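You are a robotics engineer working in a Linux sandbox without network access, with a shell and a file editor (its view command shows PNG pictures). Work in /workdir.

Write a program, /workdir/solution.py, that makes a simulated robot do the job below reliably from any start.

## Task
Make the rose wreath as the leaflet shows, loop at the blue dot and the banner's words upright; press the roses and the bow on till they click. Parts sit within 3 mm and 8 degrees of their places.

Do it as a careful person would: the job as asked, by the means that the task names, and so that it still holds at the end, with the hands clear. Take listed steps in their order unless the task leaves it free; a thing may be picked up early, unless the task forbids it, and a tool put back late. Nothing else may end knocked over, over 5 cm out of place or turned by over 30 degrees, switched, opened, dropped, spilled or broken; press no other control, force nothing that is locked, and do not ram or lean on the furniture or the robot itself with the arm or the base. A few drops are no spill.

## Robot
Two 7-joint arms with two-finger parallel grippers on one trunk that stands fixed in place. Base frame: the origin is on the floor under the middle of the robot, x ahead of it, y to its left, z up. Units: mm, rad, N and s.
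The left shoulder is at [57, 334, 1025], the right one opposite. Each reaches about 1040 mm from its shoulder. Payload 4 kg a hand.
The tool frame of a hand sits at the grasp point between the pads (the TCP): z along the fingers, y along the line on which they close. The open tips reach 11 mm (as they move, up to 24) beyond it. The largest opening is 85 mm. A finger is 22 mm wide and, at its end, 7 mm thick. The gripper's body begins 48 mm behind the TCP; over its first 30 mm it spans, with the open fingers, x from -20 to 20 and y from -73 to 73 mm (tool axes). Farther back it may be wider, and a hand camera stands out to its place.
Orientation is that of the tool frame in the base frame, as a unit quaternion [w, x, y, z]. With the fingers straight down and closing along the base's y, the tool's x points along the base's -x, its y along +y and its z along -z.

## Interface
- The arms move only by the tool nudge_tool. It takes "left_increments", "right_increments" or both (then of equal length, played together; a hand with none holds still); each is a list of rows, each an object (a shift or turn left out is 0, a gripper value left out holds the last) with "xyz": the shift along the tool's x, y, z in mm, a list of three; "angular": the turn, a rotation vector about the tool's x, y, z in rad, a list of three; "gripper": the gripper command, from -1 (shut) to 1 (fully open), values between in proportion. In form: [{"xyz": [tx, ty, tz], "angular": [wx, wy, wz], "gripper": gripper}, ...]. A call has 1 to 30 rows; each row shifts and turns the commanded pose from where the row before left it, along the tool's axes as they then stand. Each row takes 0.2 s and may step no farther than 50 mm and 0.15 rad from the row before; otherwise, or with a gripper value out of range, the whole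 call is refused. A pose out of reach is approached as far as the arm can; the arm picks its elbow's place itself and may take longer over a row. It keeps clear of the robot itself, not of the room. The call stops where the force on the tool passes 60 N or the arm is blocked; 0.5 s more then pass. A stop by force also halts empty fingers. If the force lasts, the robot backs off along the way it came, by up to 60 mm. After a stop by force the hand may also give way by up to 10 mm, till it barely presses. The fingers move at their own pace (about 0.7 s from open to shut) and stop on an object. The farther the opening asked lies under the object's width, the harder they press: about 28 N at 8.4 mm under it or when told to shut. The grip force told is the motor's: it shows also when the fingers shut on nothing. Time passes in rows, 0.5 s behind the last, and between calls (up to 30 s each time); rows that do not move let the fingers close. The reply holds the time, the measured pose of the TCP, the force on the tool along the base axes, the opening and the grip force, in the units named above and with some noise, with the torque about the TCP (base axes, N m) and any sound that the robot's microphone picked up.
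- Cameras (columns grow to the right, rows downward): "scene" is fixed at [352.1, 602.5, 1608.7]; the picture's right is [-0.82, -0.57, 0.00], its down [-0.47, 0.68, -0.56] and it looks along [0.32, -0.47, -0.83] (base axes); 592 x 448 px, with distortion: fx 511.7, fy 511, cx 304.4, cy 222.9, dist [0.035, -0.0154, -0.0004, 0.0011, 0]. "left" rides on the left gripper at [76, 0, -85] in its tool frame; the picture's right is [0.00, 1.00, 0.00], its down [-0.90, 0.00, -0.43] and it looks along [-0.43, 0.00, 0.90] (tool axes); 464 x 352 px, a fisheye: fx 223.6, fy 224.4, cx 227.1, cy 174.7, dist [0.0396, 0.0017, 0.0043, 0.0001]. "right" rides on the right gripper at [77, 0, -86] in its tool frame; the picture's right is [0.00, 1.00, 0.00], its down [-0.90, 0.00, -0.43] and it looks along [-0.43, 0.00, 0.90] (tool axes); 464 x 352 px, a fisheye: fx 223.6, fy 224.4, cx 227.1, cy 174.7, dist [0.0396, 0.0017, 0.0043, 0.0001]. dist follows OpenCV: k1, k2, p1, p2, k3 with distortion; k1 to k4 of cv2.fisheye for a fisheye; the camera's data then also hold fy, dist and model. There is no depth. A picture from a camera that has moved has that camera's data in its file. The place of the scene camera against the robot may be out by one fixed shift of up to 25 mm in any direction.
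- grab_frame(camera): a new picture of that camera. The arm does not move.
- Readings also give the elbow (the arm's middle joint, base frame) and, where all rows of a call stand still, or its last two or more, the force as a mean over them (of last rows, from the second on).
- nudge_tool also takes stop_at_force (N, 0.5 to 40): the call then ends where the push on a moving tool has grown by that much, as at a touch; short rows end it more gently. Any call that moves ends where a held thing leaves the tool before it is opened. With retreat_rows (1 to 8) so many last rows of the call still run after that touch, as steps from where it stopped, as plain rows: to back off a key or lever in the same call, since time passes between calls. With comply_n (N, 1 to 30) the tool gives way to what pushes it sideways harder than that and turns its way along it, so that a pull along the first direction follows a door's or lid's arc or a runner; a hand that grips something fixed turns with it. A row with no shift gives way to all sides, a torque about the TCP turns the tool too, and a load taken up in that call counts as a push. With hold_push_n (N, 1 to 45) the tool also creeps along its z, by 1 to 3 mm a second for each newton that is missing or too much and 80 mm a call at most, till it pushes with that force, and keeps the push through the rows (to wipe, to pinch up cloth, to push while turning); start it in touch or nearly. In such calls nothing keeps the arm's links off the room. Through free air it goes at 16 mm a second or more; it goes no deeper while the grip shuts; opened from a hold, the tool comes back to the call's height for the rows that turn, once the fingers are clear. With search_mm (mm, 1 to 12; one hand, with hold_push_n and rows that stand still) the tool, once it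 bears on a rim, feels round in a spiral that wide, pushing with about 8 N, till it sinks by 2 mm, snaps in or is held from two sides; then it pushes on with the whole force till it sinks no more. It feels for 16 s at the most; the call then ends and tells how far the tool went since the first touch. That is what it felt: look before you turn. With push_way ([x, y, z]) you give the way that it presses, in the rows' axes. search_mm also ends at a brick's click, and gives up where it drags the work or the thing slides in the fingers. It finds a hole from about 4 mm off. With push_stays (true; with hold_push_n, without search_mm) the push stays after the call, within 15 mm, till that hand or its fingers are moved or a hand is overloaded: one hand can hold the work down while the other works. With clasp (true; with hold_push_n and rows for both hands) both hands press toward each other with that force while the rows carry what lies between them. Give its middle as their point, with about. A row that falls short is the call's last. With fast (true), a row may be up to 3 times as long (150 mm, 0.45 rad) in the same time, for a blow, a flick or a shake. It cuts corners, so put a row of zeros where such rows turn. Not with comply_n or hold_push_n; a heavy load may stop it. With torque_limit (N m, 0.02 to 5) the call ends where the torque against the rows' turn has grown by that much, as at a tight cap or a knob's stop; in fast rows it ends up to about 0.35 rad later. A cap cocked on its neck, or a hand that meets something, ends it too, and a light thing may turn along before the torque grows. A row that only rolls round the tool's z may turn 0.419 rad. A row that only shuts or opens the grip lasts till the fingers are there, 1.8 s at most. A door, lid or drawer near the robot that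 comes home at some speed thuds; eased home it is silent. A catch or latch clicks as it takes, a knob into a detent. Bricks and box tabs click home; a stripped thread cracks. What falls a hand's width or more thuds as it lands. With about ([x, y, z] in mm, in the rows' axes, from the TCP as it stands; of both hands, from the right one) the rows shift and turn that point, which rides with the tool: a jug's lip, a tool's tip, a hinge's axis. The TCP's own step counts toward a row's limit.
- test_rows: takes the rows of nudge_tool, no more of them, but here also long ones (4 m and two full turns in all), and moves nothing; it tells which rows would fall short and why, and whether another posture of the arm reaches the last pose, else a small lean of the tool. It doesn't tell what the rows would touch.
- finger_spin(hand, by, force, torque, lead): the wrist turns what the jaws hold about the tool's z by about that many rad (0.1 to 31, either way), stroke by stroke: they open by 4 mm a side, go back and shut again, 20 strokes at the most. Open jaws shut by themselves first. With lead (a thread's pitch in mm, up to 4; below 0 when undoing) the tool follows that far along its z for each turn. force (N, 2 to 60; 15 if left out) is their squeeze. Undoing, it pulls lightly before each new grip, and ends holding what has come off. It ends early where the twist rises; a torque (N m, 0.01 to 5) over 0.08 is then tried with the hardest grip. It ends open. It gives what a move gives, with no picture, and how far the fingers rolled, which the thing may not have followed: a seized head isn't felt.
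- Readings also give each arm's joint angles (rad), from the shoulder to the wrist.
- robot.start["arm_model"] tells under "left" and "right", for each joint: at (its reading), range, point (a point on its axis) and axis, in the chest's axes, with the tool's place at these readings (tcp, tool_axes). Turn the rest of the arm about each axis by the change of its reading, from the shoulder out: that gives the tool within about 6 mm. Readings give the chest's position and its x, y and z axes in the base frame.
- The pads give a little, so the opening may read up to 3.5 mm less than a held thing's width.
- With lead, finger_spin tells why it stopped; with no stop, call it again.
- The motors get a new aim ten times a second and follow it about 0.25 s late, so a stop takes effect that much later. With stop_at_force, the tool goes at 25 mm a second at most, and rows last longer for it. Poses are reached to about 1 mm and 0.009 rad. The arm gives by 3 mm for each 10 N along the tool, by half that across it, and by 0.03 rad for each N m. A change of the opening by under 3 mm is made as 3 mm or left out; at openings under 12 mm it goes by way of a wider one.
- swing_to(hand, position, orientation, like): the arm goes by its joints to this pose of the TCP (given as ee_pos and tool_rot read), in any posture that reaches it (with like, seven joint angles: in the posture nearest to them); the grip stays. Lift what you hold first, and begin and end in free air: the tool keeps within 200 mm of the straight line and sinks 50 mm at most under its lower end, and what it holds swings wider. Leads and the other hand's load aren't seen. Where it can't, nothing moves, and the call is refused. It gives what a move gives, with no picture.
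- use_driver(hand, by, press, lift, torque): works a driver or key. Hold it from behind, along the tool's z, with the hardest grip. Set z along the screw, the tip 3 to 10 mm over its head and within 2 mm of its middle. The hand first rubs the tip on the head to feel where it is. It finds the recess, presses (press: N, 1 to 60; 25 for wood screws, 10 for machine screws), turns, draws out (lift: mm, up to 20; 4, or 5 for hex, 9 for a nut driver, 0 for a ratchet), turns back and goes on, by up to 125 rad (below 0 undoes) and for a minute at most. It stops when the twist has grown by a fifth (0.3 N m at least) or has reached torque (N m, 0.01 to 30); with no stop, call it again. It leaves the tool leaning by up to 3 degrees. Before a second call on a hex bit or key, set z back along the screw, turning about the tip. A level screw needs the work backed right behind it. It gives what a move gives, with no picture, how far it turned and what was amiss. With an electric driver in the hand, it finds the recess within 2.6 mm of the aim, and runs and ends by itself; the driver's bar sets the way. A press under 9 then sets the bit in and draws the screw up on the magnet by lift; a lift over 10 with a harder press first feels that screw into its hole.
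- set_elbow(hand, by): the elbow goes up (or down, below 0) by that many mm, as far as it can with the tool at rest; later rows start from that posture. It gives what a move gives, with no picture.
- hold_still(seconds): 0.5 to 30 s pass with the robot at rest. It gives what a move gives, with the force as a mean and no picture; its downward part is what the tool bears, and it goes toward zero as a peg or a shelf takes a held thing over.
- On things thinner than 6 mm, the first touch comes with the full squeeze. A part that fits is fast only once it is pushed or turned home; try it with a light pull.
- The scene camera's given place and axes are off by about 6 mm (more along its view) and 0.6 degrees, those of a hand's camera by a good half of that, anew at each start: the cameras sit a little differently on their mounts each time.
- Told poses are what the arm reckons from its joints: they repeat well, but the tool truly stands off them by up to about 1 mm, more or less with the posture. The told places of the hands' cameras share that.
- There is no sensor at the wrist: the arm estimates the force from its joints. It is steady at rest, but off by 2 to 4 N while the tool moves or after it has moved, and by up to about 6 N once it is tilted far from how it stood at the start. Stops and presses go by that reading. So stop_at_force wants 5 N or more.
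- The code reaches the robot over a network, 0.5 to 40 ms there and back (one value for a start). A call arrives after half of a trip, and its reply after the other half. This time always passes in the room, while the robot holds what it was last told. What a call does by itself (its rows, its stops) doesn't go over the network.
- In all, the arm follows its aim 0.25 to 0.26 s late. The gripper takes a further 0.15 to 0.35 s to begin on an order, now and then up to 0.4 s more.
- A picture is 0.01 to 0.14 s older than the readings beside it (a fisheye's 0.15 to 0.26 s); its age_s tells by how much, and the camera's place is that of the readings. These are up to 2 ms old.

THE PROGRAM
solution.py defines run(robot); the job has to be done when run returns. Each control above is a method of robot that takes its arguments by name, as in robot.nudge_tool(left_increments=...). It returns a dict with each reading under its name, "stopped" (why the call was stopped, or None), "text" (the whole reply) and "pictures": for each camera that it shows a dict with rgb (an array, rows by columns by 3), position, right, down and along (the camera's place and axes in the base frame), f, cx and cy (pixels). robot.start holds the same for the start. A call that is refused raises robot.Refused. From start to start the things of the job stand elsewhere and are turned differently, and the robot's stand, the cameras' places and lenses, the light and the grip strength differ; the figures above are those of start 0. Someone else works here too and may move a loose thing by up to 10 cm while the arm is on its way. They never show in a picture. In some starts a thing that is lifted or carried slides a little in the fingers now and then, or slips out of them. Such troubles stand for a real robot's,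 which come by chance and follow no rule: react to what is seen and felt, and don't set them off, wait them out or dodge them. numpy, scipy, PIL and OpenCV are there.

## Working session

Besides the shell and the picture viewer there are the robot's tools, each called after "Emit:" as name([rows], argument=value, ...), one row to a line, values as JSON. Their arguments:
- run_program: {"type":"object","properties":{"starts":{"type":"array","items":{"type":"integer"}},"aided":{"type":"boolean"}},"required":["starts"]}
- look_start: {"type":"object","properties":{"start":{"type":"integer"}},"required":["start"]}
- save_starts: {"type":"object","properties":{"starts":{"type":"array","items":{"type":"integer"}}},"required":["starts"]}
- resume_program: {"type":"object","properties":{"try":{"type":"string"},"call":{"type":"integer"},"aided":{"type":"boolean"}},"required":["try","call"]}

Start 0 reads:
time: 0.0
left_ee_pos: [413.0, 203.1, 1084.5]
left_tool_rot: [0.0, -0.001, 1.0, -0.001]
left_force: [0.0, 0.0, 0.0]
left_torque: [0.0, 0.0, 0.0]
left_opening: 85.2
left_grasp_force: 0.1
left_joint angles: [-0.586, 0.466, -1.422, 1.539, 0.461, 1.532, 2.304]
left_elbow: [207.0, 441.0, 1403.0]
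right_ee_pos: [452.8, -82.1, 1027.7]
right_tool_rot: [0.001, -0.001, 1.0, 0.0]
right_force: [0.0, 0.0, 0.0]
right_torque: [0.0, 0.0, 0.0]
right_opening: 85.2
right_grasp_force: 0.2
right_joint angles: [0.25, 0.435, -0.482, 1.415, 0.202, 1.34, 2.405]
right_elbow: [230.1, -293.0, 1408.1]
chest position: [-0.1, -0.1, 1024.7]
chest axes: [[1.0, 0.0, 0.0], [0.0, 1.0, 0.0], [0.0, 0.0, 1.0]]
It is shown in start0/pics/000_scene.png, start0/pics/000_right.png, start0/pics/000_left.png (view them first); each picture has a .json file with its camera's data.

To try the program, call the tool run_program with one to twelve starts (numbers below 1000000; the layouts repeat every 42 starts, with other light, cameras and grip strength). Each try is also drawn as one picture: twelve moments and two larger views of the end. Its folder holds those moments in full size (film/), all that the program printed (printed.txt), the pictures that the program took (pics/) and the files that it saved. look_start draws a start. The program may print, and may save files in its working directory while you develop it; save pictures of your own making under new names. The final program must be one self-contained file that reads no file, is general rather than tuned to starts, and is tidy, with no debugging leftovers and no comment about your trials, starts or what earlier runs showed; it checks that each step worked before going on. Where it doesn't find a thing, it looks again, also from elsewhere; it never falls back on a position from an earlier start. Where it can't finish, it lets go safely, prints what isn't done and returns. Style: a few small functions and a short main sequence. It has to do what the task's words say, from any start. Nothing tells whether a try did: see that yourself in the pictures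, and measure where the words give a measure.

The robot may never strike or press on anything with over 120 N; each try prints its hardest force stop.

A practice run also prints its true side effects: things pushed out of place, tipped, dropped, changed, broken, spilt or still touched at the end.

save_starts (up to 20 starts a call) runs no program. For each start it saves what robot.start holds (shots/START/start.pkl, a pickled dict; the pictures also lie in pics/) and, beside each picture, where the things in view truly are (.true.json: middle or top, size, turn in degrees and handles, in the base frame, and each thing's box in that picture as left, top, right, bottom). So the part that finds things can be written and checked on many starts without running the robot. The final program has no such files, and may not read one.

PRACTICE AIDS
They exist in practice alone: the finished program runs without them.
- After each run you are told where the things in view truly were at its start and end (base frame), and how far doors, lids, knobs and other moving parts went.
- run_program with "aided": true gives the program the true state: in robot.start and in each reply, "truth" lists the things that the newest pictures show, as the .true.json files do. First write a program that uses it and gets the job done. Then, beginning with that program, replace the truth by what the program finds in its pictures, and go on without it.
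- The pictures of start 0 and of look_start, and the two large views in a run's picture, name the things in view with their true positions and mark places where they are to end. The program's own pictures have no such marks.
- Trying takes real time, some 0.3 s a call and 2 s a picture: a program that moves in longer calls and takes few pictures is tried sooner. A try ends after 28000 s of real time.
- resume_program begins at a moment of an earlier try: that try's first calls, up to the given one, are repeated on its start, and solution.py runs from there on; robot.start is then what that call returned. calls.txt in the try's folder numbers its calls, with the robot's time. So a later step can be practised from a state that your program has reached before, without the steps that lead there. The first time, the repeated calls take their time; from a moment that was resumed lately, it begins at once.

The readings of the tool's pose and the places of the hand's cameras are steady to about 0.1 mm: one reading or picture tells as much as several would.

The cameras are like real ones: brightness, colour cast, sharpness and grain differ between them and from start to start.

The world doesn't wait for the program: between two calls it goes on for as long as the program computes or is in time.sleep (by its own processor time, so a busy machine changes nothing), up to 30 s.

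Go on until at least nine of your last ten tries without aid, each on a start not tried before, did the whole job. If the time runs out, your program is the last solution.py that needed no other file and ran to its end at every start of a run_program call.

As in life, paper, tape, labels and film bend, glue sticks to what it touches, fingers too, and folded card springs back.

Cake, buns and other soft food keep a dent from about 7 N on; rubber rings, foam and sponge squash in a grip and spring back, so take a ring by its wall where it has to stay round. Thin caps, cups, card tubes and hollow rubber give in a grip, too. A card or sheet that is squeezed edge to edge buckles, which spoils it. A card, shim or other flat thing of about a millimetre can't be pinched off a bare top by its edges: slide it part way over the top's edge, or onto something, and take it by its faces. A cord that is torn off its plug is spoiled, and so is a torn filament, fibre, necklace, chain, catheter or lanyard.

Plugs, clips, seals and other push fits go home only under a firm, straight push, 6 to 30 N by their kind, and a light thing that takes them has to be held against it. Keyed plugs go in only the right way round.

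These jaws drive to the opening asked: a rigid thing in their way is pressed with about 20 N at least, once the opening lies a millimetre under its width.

```bash
cd /workdir; ls -laR . | head -50; for f in start0/pics/*.json; do echo $f; cat $f; echo; done
```

```text
.:
total 16
drwxr-xr-x  4 agent agent 4096 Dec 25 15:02 .
drwxr-xr-x 22 root  root  4096 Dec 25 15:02 ..
drwxr-xr-x  2 agent agent 4096 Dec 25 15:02 pics
drwxr-xr-x  3 agent agent 4096 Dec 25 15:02 start0

./pics:
total 8
drwxr-xr-x 2 agent agent 4096 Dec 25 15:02 .
drwxr-xr-x 4 agent agent 4096 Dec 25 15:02 ..

./start0:
total 12
drwxr-xr-x 3 agent agent 4096 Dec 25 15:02 .
drwxr-xr-x 4 agent agent 4096 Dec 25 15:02 ..
drwxr-xr-x 2 agent agent 4096 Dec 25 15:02 pics

./start0/pics:
total 968
drwxr-xr-x 2 agent agent   4096 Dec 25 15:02 .
drwxr-xr-x 3 agent agent   4096 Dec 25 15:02 ..
-rw-r--r-- 1 agent agent    270 Jan  1  1970 000_left.json
-rw-r--r-- 1 agent agent 277601 Jan  1  1970 000_left.png
-rw-r--r-- 1 agent agent    270 Jan  1  1970 000_right.json
-rw-r--r-- 1 agent agent 247703 Jan  1  1970 000_right.png
-rw-r--r-- 1 agent agent    275 Jan  1  1970 000_scene.json
-rw-r--r-- 1 agent agent 441152 Jan  1  1970 000_scene.png
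start0/pics/000_left.json
{"position": [336.8, 203.6, 1170.3], "right": [-0.0008, 1.0, -0.0011], "down": [0.9029, 0.0012, 0.4299], "along": [0.4299, -0.0007, -0.9029], "f": 223.6, "cx": 227.1, "cy": 174.7, "fy": 224.4, "dist": [0.0396, 0.0017, 0.0043, 0.0001], "model": "fisheye", "age_s": 0.197}
start0/pics/000_right.json
{"position": [376.1, -82.6, 1112.7], "right": [-0.0007, 1.0, -0.0009], "down": [0.9025, 0.0009, 0.4307], "along": [0.4307, -0.0006, -0.9025], "f": 223.6, "cx": 227.1, "cy": 174.7, "fy": 224.4, "dist": [0.0396, 0.0017, 0.0043, 0.0001], "model": "fisheye", "age_s": 0.172}
start0/pics/000_scene.json
{"position": [352.1, 602.5, 1608.7], "right": [-0.8242, -0.5663, 0.0], "down": [-0.4674, 0.6803, -0.5645], "along": [0.3197, -0.4653, -0.8254], "f": 511.7, "cx": 304.4, "cy": 222.9, "fy": 511.0, "dist": [0.035, -0.0154, -0.0004, 0.0011, 0], "model": "radial", "age_s": 0.046}
```

View /workdir/start0/pics/000_scene.png

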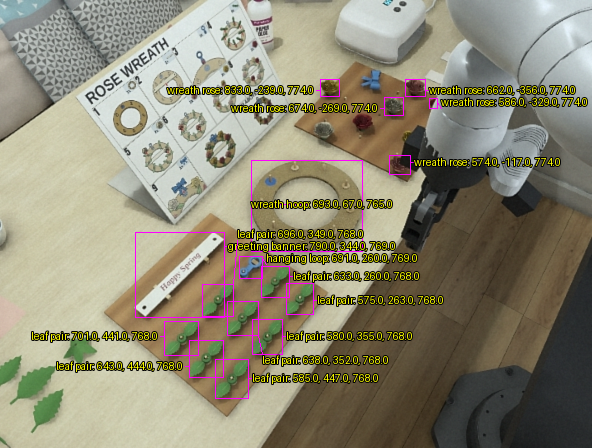

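View /workdir/start0/pics/000_right.png

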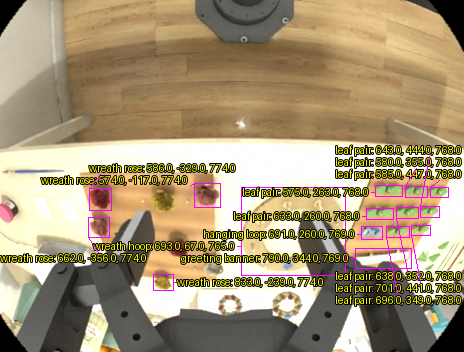

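View /workdir/start0/pics/000_left.png

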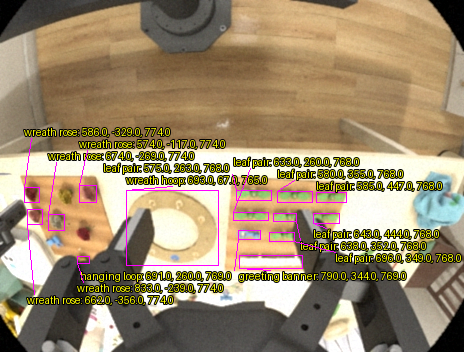

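Emit:
save_starts(starts=[0,1,2,3,4,5,6,7,8,9,10,11,12,13,14,15,16,17,18,19])

```text
shots/0: start.pkl, pics/000_scene.true.json, pics/000_right.true.json, pics/000_left.true.json
shots/1: start.pkl, pics/000_scene.true.json, pics/000_right.true.json, pics/000_left.true.json
shots/2: start.pkl, pics/000_scene.true.json, pics/000_right.true.json, pics/000_left.true.json
shots/3: start.pkl, pics/000_scene.true.json, pics/000_right.true.json, pics/000_left.true.json
shots/4: start.pkl, pics/000_scene.true.json, pics/000_right.true.json, pics/000_left.true.json
shots/5: start.pkl, pics/000_scene.true.json, pics/000_right.true.json, pics/000_left.true.json
shots/6: start.pkl, pics/000_scene.true.json, pics/000_right.true.json, pics/000_left.true.json
shots/7: start.pkl, pics/000_scene.true.json, pics/000_right.true.json, pics/000_left.true.json
shots/8: start.pkl, pics/000_scene.true.json, pics/000_right.true.json, pics/000_left.true.json
shots/9: start.pkl, pics/000_scene.true.json, pics/000_right.true.json, pics/000_left.true.json
shots/10: start.pkl, pics/000_scene.true.json, pics/000_right.true.json, pics/000_left.true.json
shots/11: start.pkl, pics/000_scene.true.json, pics/000_right.true.json, pics/000_left.true.json
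shots/12: start.pkl, pics/000_scene.true.json, pics/000_right.true.json, pics/000_left.true.json
shots/13: start.pkl, pics/000_scene.true.json, pics/000_right.true.json, pics/000_left.true.json
shots/14: start.pkl, pics/000_scene.true.json, pics/000_right.true.json, pics/000_left.true.json
shots/15: start.pkl, pics/000_scene.true.json, pics/000_right.true.json, pics/000_left.true.json
shots/16: start.pkl, pics/000_scene.true.json, pics/000_right.true.json, pics/000_left.true.json
shots/17: start.pkl, pics/000_scene.true.json, pics/000_right.true.json, pics/000_left.true.json
shots/18: start.pkl, pics/000_scene.true.json, pics/000_right.true.json, pics/000_left.true.json
shots/19: start.pkl, pics/000_scene.true.json, pics/000_right.true.json, pics/000_left.true.json
```

```bash
cd /workdir; ls -R shots | head -40; nproc; free -g; python3 -c "import cv2, numpy, scipy, sys; print(cv2.__version__, numpy.__version__, scipy.__version__, sys.version)"; pip list 2>/dev/null
```

```text
shots:
0
1
10
11
12
13
14
15
16
17
18
19
2
3
4
5
6
7
8
9

shots/0:
pics
start.pkl

shots/0/pics:
000_left.json
000_left.png
000_left.true.json
000_right.json
000_right.png
000_right.true.json
000_scene.json
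000_scene.png
000_scene.true.json

shots/1:
pics
start.pkl
2
               total        used        free      shared  buff/cache   available
Mem:               3           0           3           0           0           3
Swap:              0           0           0
4.12.0 2.3.5 1.16.1 3.13.15 (main, Aug  5 2026, 12:25:43) [GCC 15.3.0]
```

```bash
cd /workdir; cat shots/0/pics/000_scene.true.json; echo; python3 -c "
import pickle
s=pickle.load(open('shots/0/start.pkl','rb'))
for k,v in s.items():
    if k!='pictures': print(k, v)
for k,v in s['pictures'].items(): print(k, {a:(b if a!='rgb' else b.shape) for a,b in v.items()})
"
mkdir -p v; python3 -c "
import cv2
im=cv2.imread('shots/0/pics/000_scene.png')
cv2.imwrite('v/a.png',cv2.resize(im,None,fx=2.5,fy=2.5,interpolation=cv2.INTER_CUBIC))
cv2.imwrite('v/b.png',cv2.resize(im[0:240,70:300],None,fx=5,fy=5,interpolation=cv2.INTER_CUBIC))
"
```

```text
{"time_s": 0.0, "things": [{"name": "wreath hoop", "centre": [693.0, 67.0, 765.0], "size": [232.0, 228.0, 31.0], "yaw": -90.0, "tilt": 0, "foot_top_z": [750.0, 781.0], "box": [251, 160, 362, 251]}, {"name": "greeting banner", "centre": [790.0, 344.0, 769.0], "size": [205.0, 28.0, 3.0], "yaw": -93.0, "tilt": 0, "foot_top_z": [768.0, 771.0], "box": [135, 232, 224, 317]}, {"name": "hanging loop", "centre": [691.0, 260.0, 769.0], "size": [26.0, 54.0, 11.0], "yaw": 177.0, "tilt": 0, "foot_top_z": [764.0, 775.0], "box": [239, 256, 262, 278]}, {"name": "leaf pair", "centre": [585.0, 447.0, 768.0], "size": [80.0, 23.0, 8.0], "yaw": -93.0, "tilt": 0, "foot_top_z": [764.0, 772.0], "box": [215, 359, 248, 398]}, {"name": "leaf pair", "centre": [580.0, 355.0, 768.0], "size": [80.0, 23.0, 8.0], "yaw": -93.0, "tilt": 0, "foot_top_z": [764.0, 772.0], "box": [252, 319, 282, 354]}, {"name":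 "leaf pair", "centre": [575.0, 263.0, 768.0], "size": [80.0, 23.0, 8.0], "yaw": -93.0, "tilt": 0, "foot_top_z": [764.0, 772.0], "box": [286, 283, 313, 314]}, {"name": "leaf pair", "centre": [643.0, 444.0, 768.0], "size": [80.0, 23.0, 8.0], "yaw": -93.0, "tilt": 0, "foot_top_z": [764.0, 772.0], "box": [189, 340, 223, 377]}, {"name": "leaf pair", "centre": [638.0, 352.0, 768.0], "size": [80.0, 23.0, 8.0], "yaw": -93.0, "tilt": 0, "foot_top_z": [764.0, 772.0], "box": [227, 301, 258, 335]}, {"name": "leaf pair", "centre": [633.0, 260.0, 768.0], "size": [80.0, 23.0, 8.0], "yaw": -93.0, "tilt": 0, "foot_top_z": [764.0, 772.0], "box": [261, 266, 289, 297]}, {"name": "leaf pair", "centre": [701.0, 441.0, 768.0], "size": [80.0, 23.0, 8.0], "yaw": -93.0, "tilt": 0, "foot_top_z": [764.0, 772.0], "box": [164, 321, 198, 355]}, {"name": "leaf pair", "centre": [696.0, 349.0, 768.0], "size": [80.0, 23.0, 8.0], "yaw": -93.0, "tilt": 0, "foot_top_z": [764.0, 772.0], "box": [202, 284, 233, 316]}, {"name": "wreath rose", "centre": [674.0, -269.0, 774.0], "size": [44.0, 44.0, 36.0], "yaw": 123.0, "tilt": 0, "foot_top_z": [756.0, 791.0], "box": [384, 97, 403, 115]}, {"name": "wreath rose", "centre": [574.0, -117.0, 774.0], "size": [44.0, 44.0, 36.0], "yaw": 135.0, "tilt": 0, "foot_top_z": [756.0, 791.0], "box": [389, 155, 410, 174]}, {"name": "wreath rose", "centre": [833.0, -239.0, 774.0], "size": [44.0, 44.0, 36.0], "yaw": 122.0, "tilt": 0, "foot_top_z": [756.0, 791.0], "box": [320, 79, 339, 96]}, {"name": "wreath rose", "centre": [586.0, -329.0, 774.0], "size": [44.0, 44.0, 36.0], "yaw": -95.0, "tilt": 0, "foot_top_z": [756.0, 791.0], "box": [429, 98, 437, 108]}, {"name": "wreath rose", "centre": [662.0, -356.0, 774.0], "size": [44.0, 44.0, 36.0], "yaw": -17.0, "tilt": 0, "foot_top_z": [756.0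, 791.0], "box": [405, 79, 425, 96]}]}
stopped None
text time: 0.0
left_ee_pos: [413.0, 203.1, 1084.5]
left_tool_rot: [0.0, -0.001, 1.0, -0.001]
left_force: [0.0, 0.0, 0.0]
left_torque: [0.0, 0.0, 0.0]
left_opening: 85.2
left_grasp_force: 0.1
left_joint angles: [-0.586, 0.466, -1.422, 1.539, 0.461, 1.532, 2.304]
left_elbow: [207.0, 441.0, 1403.0]
right_ee_pos: [452.8, -82.1, 1027.7]
right_tool_rot: [0.001, -0.001, 1.0, 0.0]
right_force: [0.0, 0.0, 0.0]
right_torque: [0.0, 0.0, 0.0]
right_opening: 85.2
right_grasp_force: 0.2
right_joint angles: [0.25, 0.435, -0.482, 1.415, 0.202, 1.34, 2.405]
right_elbow: [230.1, -293.0, 1408.1]
chest position: [-0.1, -0.1, 1024.7]
chest axes: [[1.0, 0.0, 0.0], [0.0, 1.0, 0.0], [0.0, 0.0, 1.0]]
time 0.0
left_ee_pos [413.0, 203.1, 1084.5]
left_tool_rot [0.0, -0.001, 1.0, -0.001]
left_force [0.0, 0.0, 0.0]
left_torque [0.0, 0.0, 0.0]
left_opening 85.2
left_grasp_force 0.1
left_joint angles [-0.586, 0.466, -1.422, 1.539, 0.461, 1.532, 2.304]
left_elbow [207.0, 441.0, 1403.0]
right_ee_pos [452.8, -82.1, 1027.7]
right_tool_rot [0.001, -0.001, 1.0, 0.0]
right_force [0.0, 0.0, 0.0]
right_torque [0.0, 0.0, 0.0]
right_opening 85.2
right_grasp_force 0.2
right_joint angles [0.25, 0.435, -0.482, 1.415, 0.202, 1.34, 2.405]
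right_elbow [230.1, -293.0, 1408.1]
chest position [-0.1, -0.1, 1024.7]
chest axes [[1.0, 0.0, 0.0], [0.0, 1.0, 0.0], [0.0, 0.0, 1.0]]
arm_model {'left': {'at': [-0.58695, 0.46653, -1.42157, 1.53868, 0.46059, 1.53205, 2.30471], 'range': [[-3.05433, 3.05433], [-2.19911, 2.19911], [-3.05433, 3.05433], [0.03491, 2.53073], [-3.05433, 3.05433], [-2.04204, 2.04204], [-3.05433, 3.05433]], 'point': [[60.0, 330.0, -128.4], [57.0, 334.5, 0.0], [132.3, 392.2, 187.9], [206.9, 440.7, 378.6], [342.4, 282.2, 373.5], [413.2, 203.6, 369.5], [413.1, 203.3, 202.1]], 'axis': [[0.0, 0.0, -1.0], [-0.5539, 0.8326, 0.0], [0.3744, 0.2491, 0.8932], [0.6531, 0.613, -0.4447], [0.67, -0.7414, -0.0381], [0.7419, 0.6705, -0.0006], [0.0, -0.0009, -1.0]], 'slides': [False, False, False, False, False, False, False], 'tcp': [413.1, 203.2, 60.0], 'tool_axes': [[-1.0, -0.001, 0.0], [-0.001, 1.0, -0.0009], [0.0, -0.0009, -1.0]]}, 'right': {'at': [0.24888, 0.43389, -0.48136, 1.41633, 0.20228, 1.33971, 2.40419], 'range': [[-3.05433, 3.05433], [-2.19911, 2.19911], [-3.05433, 3.05433], [0.03491, 2.53073], [-3.05433, 3.05433], [-2.04204, 2.04204], [-3.05433, 3.05433]], 'point': [[60.0, -330.0, -128.4], [61.3, -335.2, 0.0], [148.6, -319.6, 190.9], [230.3, -293.0, 383.0], [376.5, -151.7, 336.7], [452.6, -82.2, 312.5], [452.7, -82.1, 145.0]], 'axis': [[0.0, 0.0, 1.0], [-0.2462, 0.9692, 0.0], [-0.4074, -0.1035, -0.9074], [-0.6255, 0.7556, 0.1946], [-0.7202, -0.655, 0.2285], [-0.673, 0.7396, -0.0011], [-0.0011, 0.0004, 1.0]], 'slides': [False, False, False, False, False, False, False], 'tcp': [452.9, -82.2, 2.9], 'tool_axes': [[-1.0, -0.001, -0.0011], [-0.001, 1.0, -0.0004], [0.0011, -0.0004, -1.0]]}}
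scene {'position': array([ 352.1,  602.5, 1608.7]), 'right': array([-0.8242, -0.5663,  0.    ]), 'down': array([-0.4674,  0.6803, -0.5645]), 'along': array([ 0.3197, -0.4653, -0.8254]), 'f': 511.7, 'cx': 304.4, 'cy': 222.9, 'fy': 511.0, 'dist': array([ 0.035 , -0.0154, -0.0004,  0.0011,  0.    ]), 'model': 'radial', 'age_s': 0.046, 'rgb': (448, 592, 3)}
right {'position': array([ 376.1,  -82.6, 1112.7]), 'right': array([-7.e-04,  1.e+00, -9.e-04]), 'down': array([9.025e-01, 9.000e-04, 4.307e-01]), 'along': array([ 4.307e-01, -6.000e-04, -9.025e-01]), 'f': 223.6, 'cx': 227.1, 'cy': 174.7, 'fy': 224.4, 'dist': array([0.0396, 0.0017, 0.0043, 0.0001]), 'model': 'fisheye', 'age_s': 0.172, 'rgb': (352, 464, 3)}
left {'position': array([ 336.8,  203.6, 1170.3]), 'right': array([-8.0e-04,  1.0e+00, -1.1e-03]), 'down': array([0.9029, 0.0012, 0.4299]), 'along': array([ 4.299e-01, -7.000e-04, -9.029e-01]), 'f': 223.6, 'cx': 227.1, 'cy': 174.7, 'fy': 224.4, 'dist': array([0.0396, 0.0017, 0.0043, 0.0001]), 'model': 'fisheye', 'age_s': 0.197, 'rgb': (352, 464, 3)}
```

View /workdir/v/a.png

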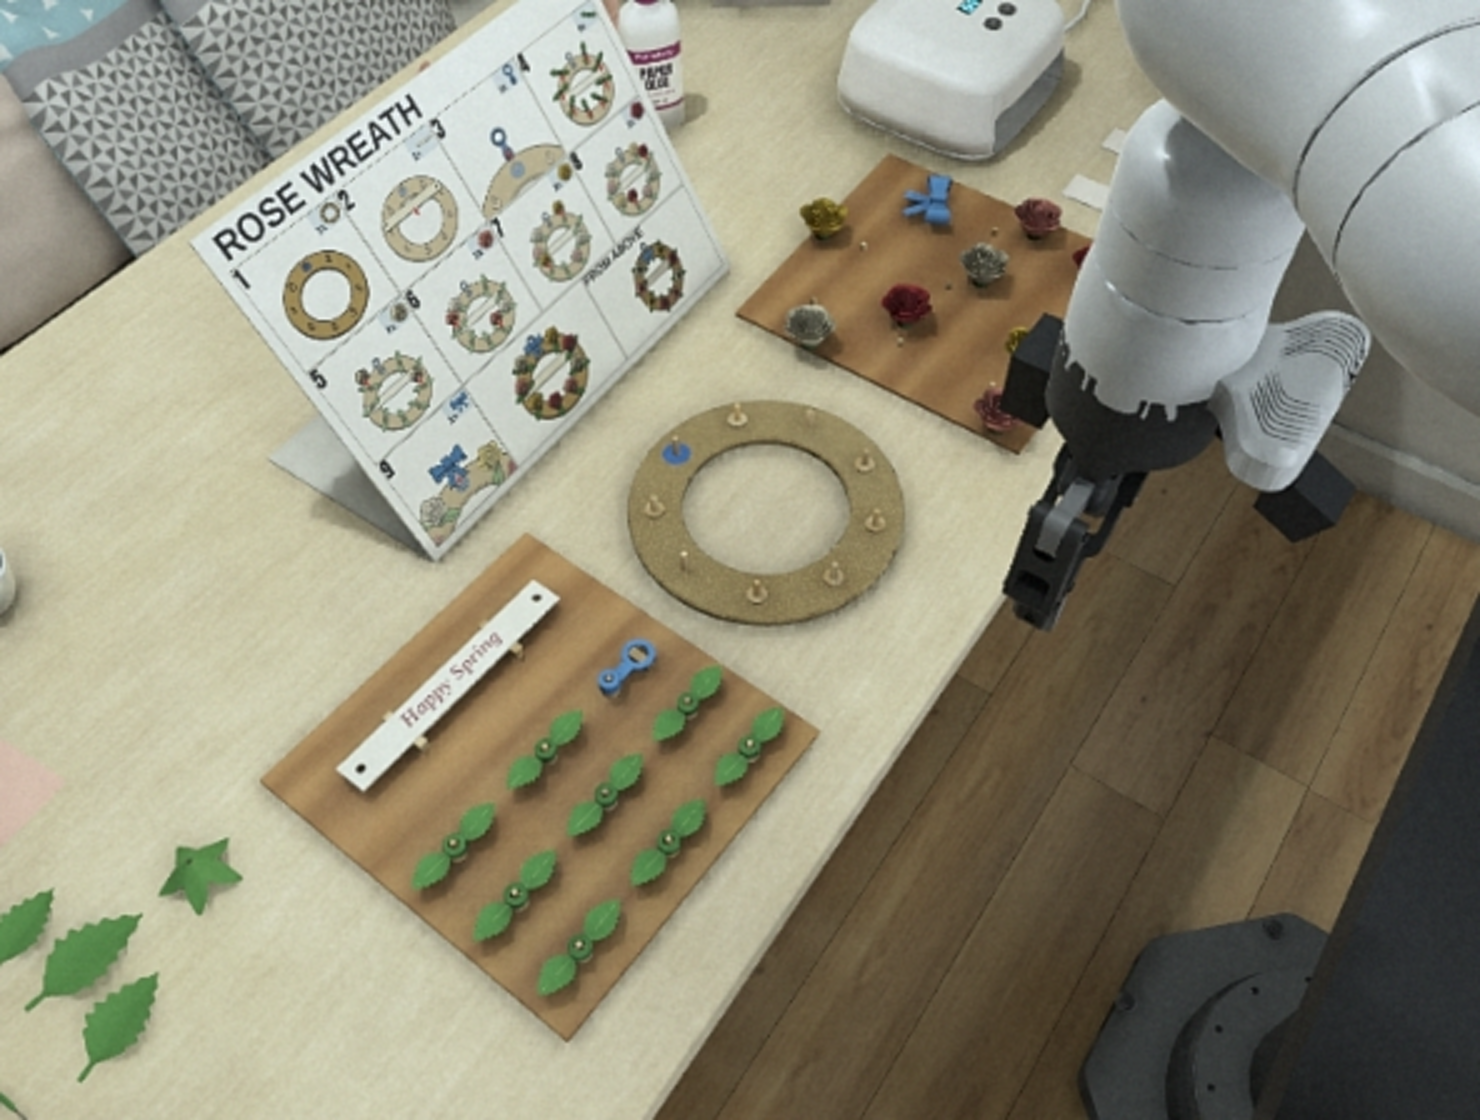

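View /workdir/v/b.png

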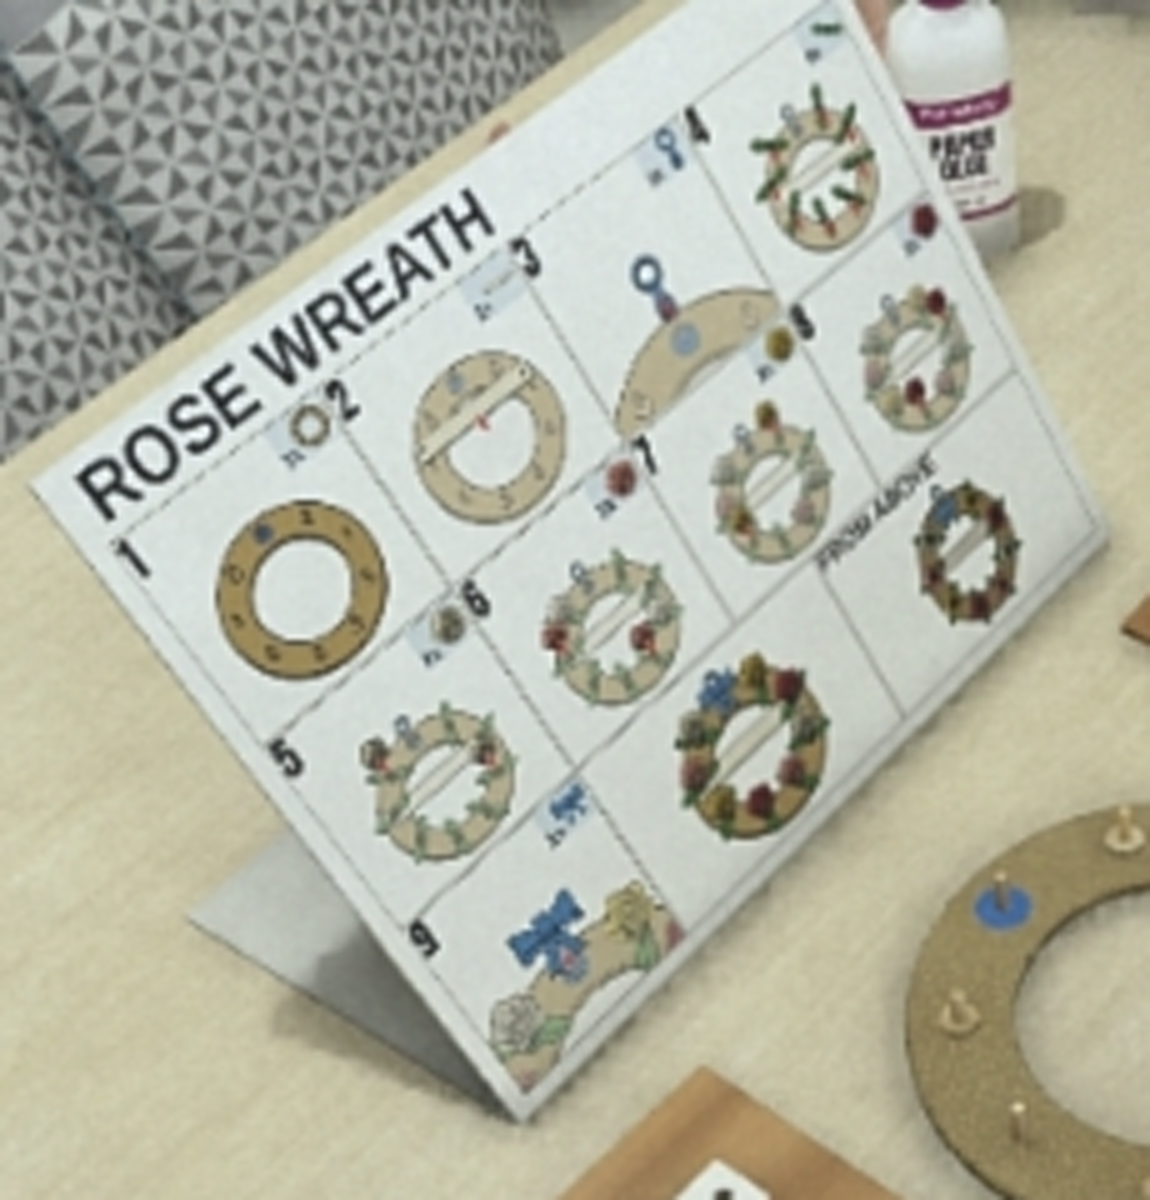

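Emit:
save_starts(starts=[20,21,22,23,24,25,26,27,28,29,30,31,32,33,34,35,36,37,38,39])

```text
shots/20: start.pkl, pics/000_scene.true.json, pics/000_right.true.json, pics/000_left.true.json
shots/21: start.pkl, pics/000_scene.true.json, pics/000_right.true.json, pics/000_left.true.json
shots/22: start.pkl, pics/000_scene.true.json, pics/000_right.true.json, pics/000_left.true.json
shots/23: start.pkl, pics/000_scene.true.json, pics/000_right.true.json, pics/000_left.true.json
shots/24: start.pkl, pics/000_scene.true.json, pics/000_right.true.json, pics/000_left.true.json
shots/25: start.pkl, pics/000_scene.true.json, pics/000_right.true.json, pics/000_left.true.json
shots/26: start.pkl, pics/000_scene.true.json, pics/000_right.true.json, pics/000_left.true.json
shots/27: start.pkl, pics/000_scene.true.json, pics/000_right.true.json, pics/000_left.true.json
shots/28: start.pkl, pics/000_scene.true.json, pics/000_right.true.json, pics/000_left.true.json
shots/29: start.pkl, pics/000_scene.true.json, pics/000_right.true.json, pics/000_left.true.json
shots/30: start.pkl, pics/000_scene.true.json, pics/000_right.true.json, pics/000_left.true.json
shots/31: start.pkl, pics/000_scene.true.json, pics/000_right.true.json, pics/000_left.true.json
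shots/32: start.pkl, pics/000_scene.true.json, pics/000_right.true.json, pics/000_left.true.json
shots/33: start.pkl, pics/000_scene.true.json, pics/000_right.true.json, pics/000_left.true.json
shots/34: start.pkl, pics/000_scene.true.json, pics/000_right.true.json, pics/000_left.true.json
shots/35: start.pkl, pics/000_scene.true.json, pics/000_right.true.json, pics/000_left.true.json
shots/36: start.pkl, pics/000_scene.true.json, pics/000_right.true.json, pics/000_left.true.json
shots/37: start.pkl, pics/000_scene.true.json, pics/000_right.true.json, pics/000_left.true.json
shots/38: start.pkl, pics/000_scene.true.json, pics/000_right.true.json, pics/000_left.true.json
shots/39: start.pkl, pics/000_scene.true.json, pics/000_right.true.json, pics/000_left.true.json
```

```bash
cd /workdir; python3 -c "
import cv2, numpy as np
for g in range(3):
    ims=[cv2.imread(f'shots/{i}/pics/000_scene.png') for i in range(1+g*6,7+g*6)]
    for i,im in enumerate(ims): cv2.putText(im,str(1+g*6+i),(5,25),0,0.9,(0,0,255),2)
    cv2.imwrite(f'v/m{g}.png',np.vstack([np.hstack(ims[:3]),np.hstack(ims[3:])]))
"
```

```text
(no output)
```

View /workdir/v/m0.png

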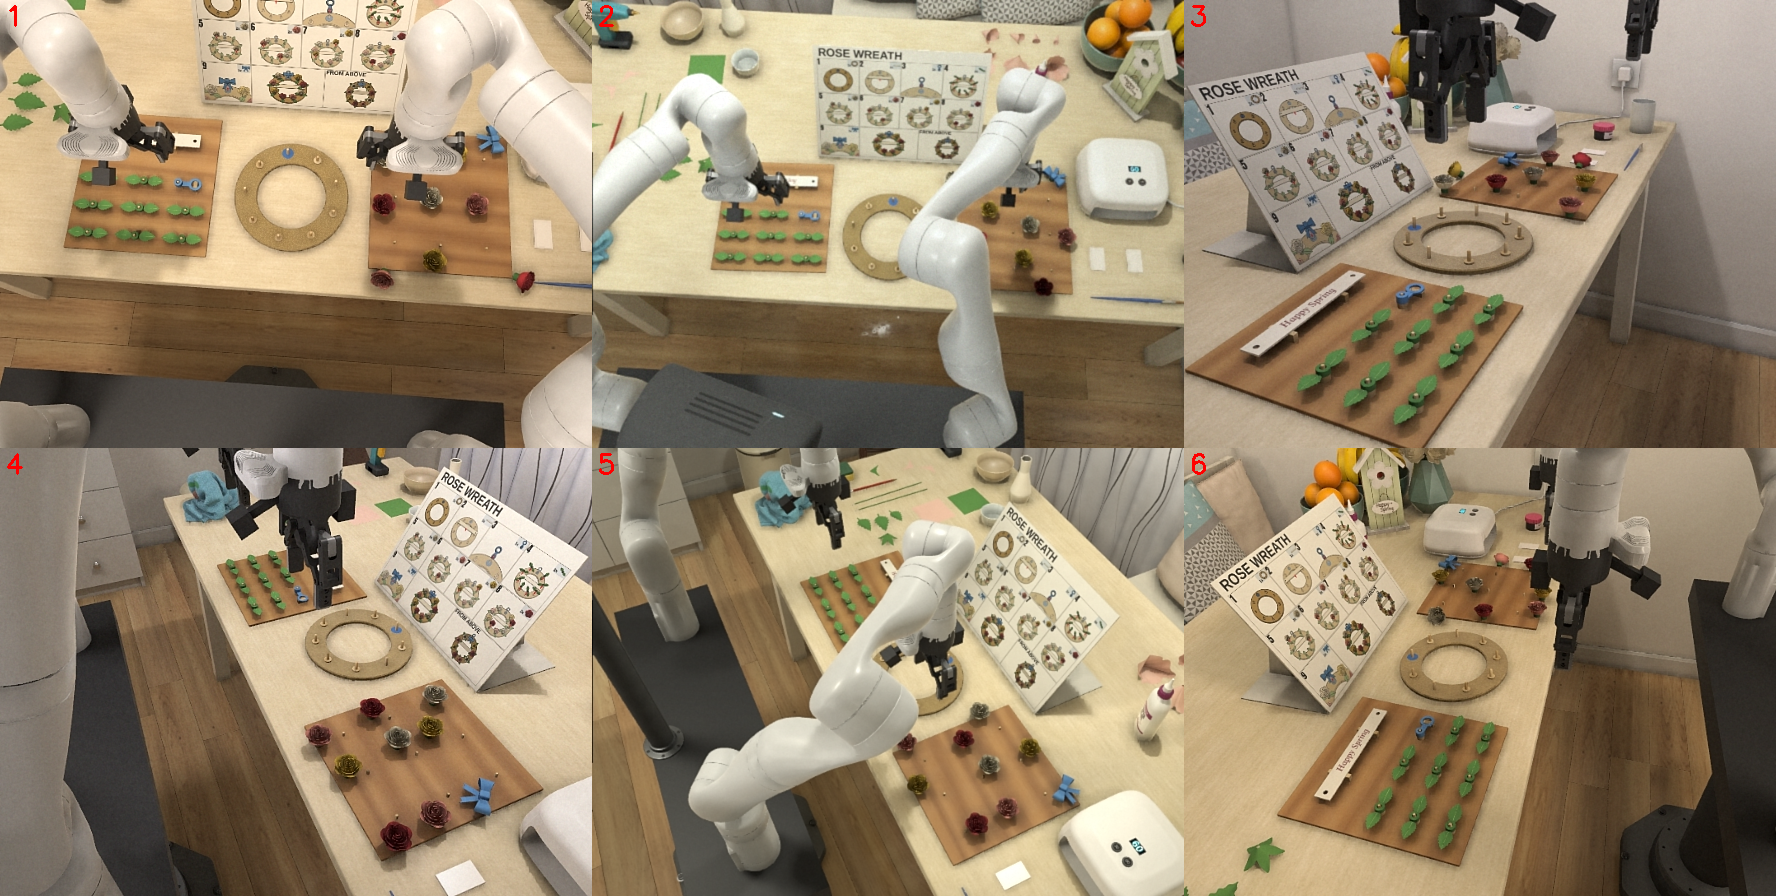

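View /workdir/v/m1.png

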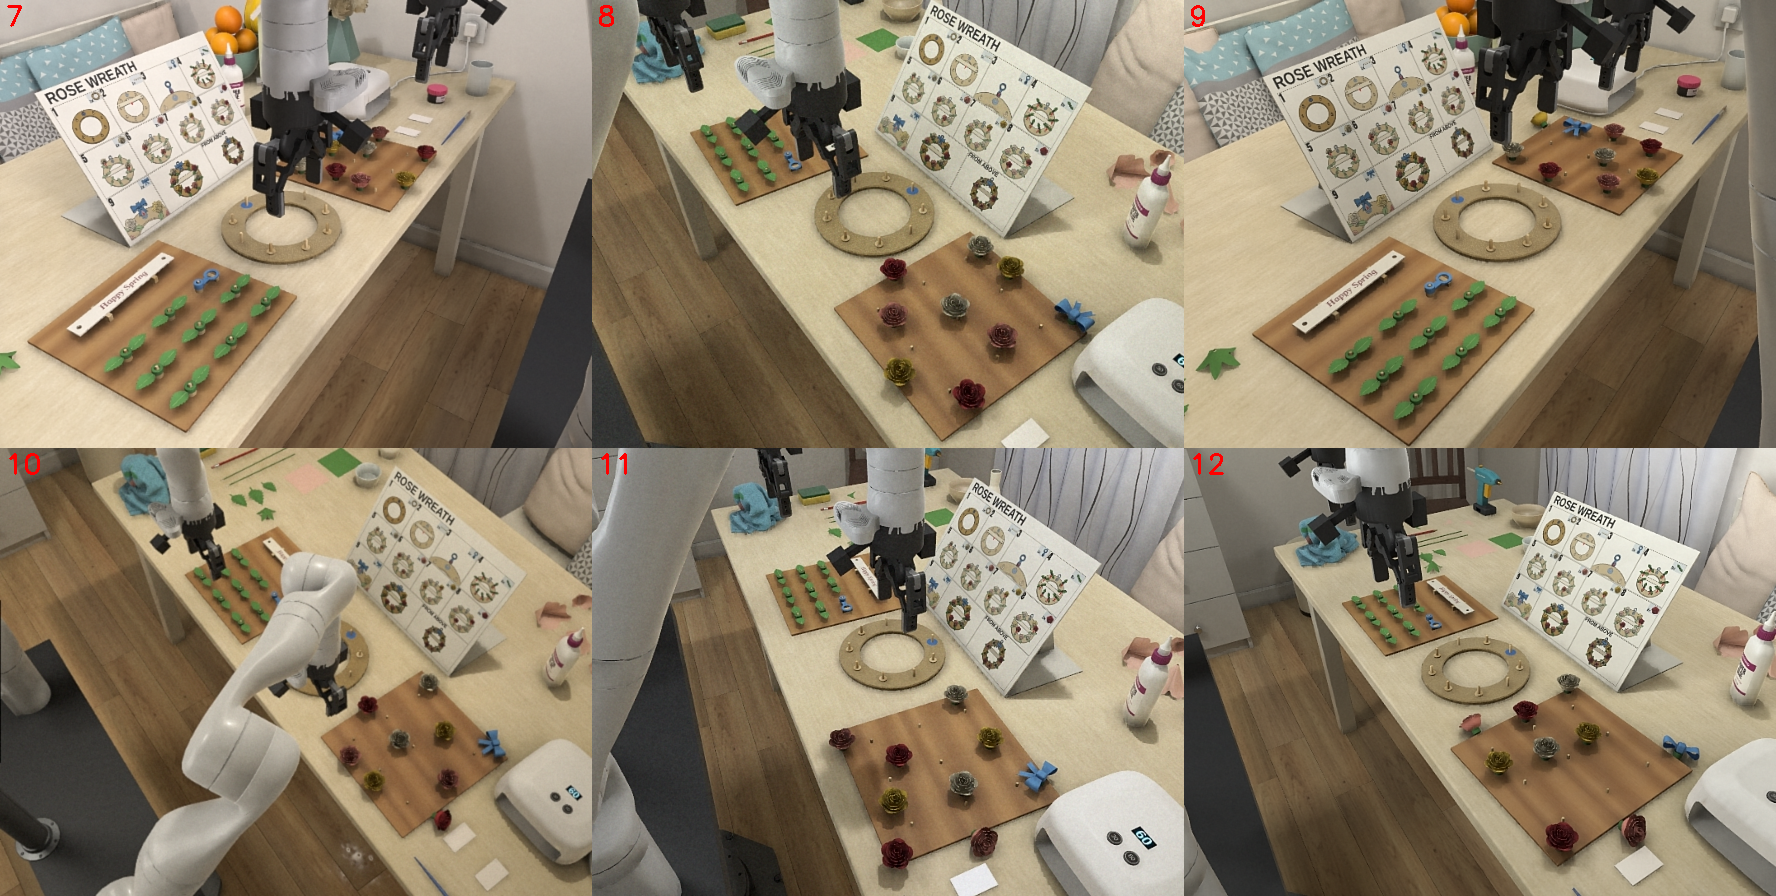

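Emit:
save_starts(starts=[40,41,42,43,44,45,54])

```text
shots/40: start.pkl, pics/000_scene.true.json, pics/000_right.true.json, pics/000_left.true.json
shots/41: start.pkl, pics/000_scene.true.json, pics/000_right.true.json, pics/000_left.true.json
shots/42: start.pkl, pics/000_scene.true.json, pics/000_right.true.json, pics/000_left.true.json
shots/43: start.pkl, pics/000_scene.true.json, pics/000_right.true.json, pics/000_left.true.json
shots/44: start.pkl, pics/000_scene.true.json, pics/000_right.true.json, pics/000_left.true.json
shots/45: start.pkl, pics/000_scene.true.json, pics/000_right.true.json, pics/000_left.true.json
shots/54: start.pkl, pics/000_scene.true.json, pics/000_right.true.json, pics/000_left.true.json
```

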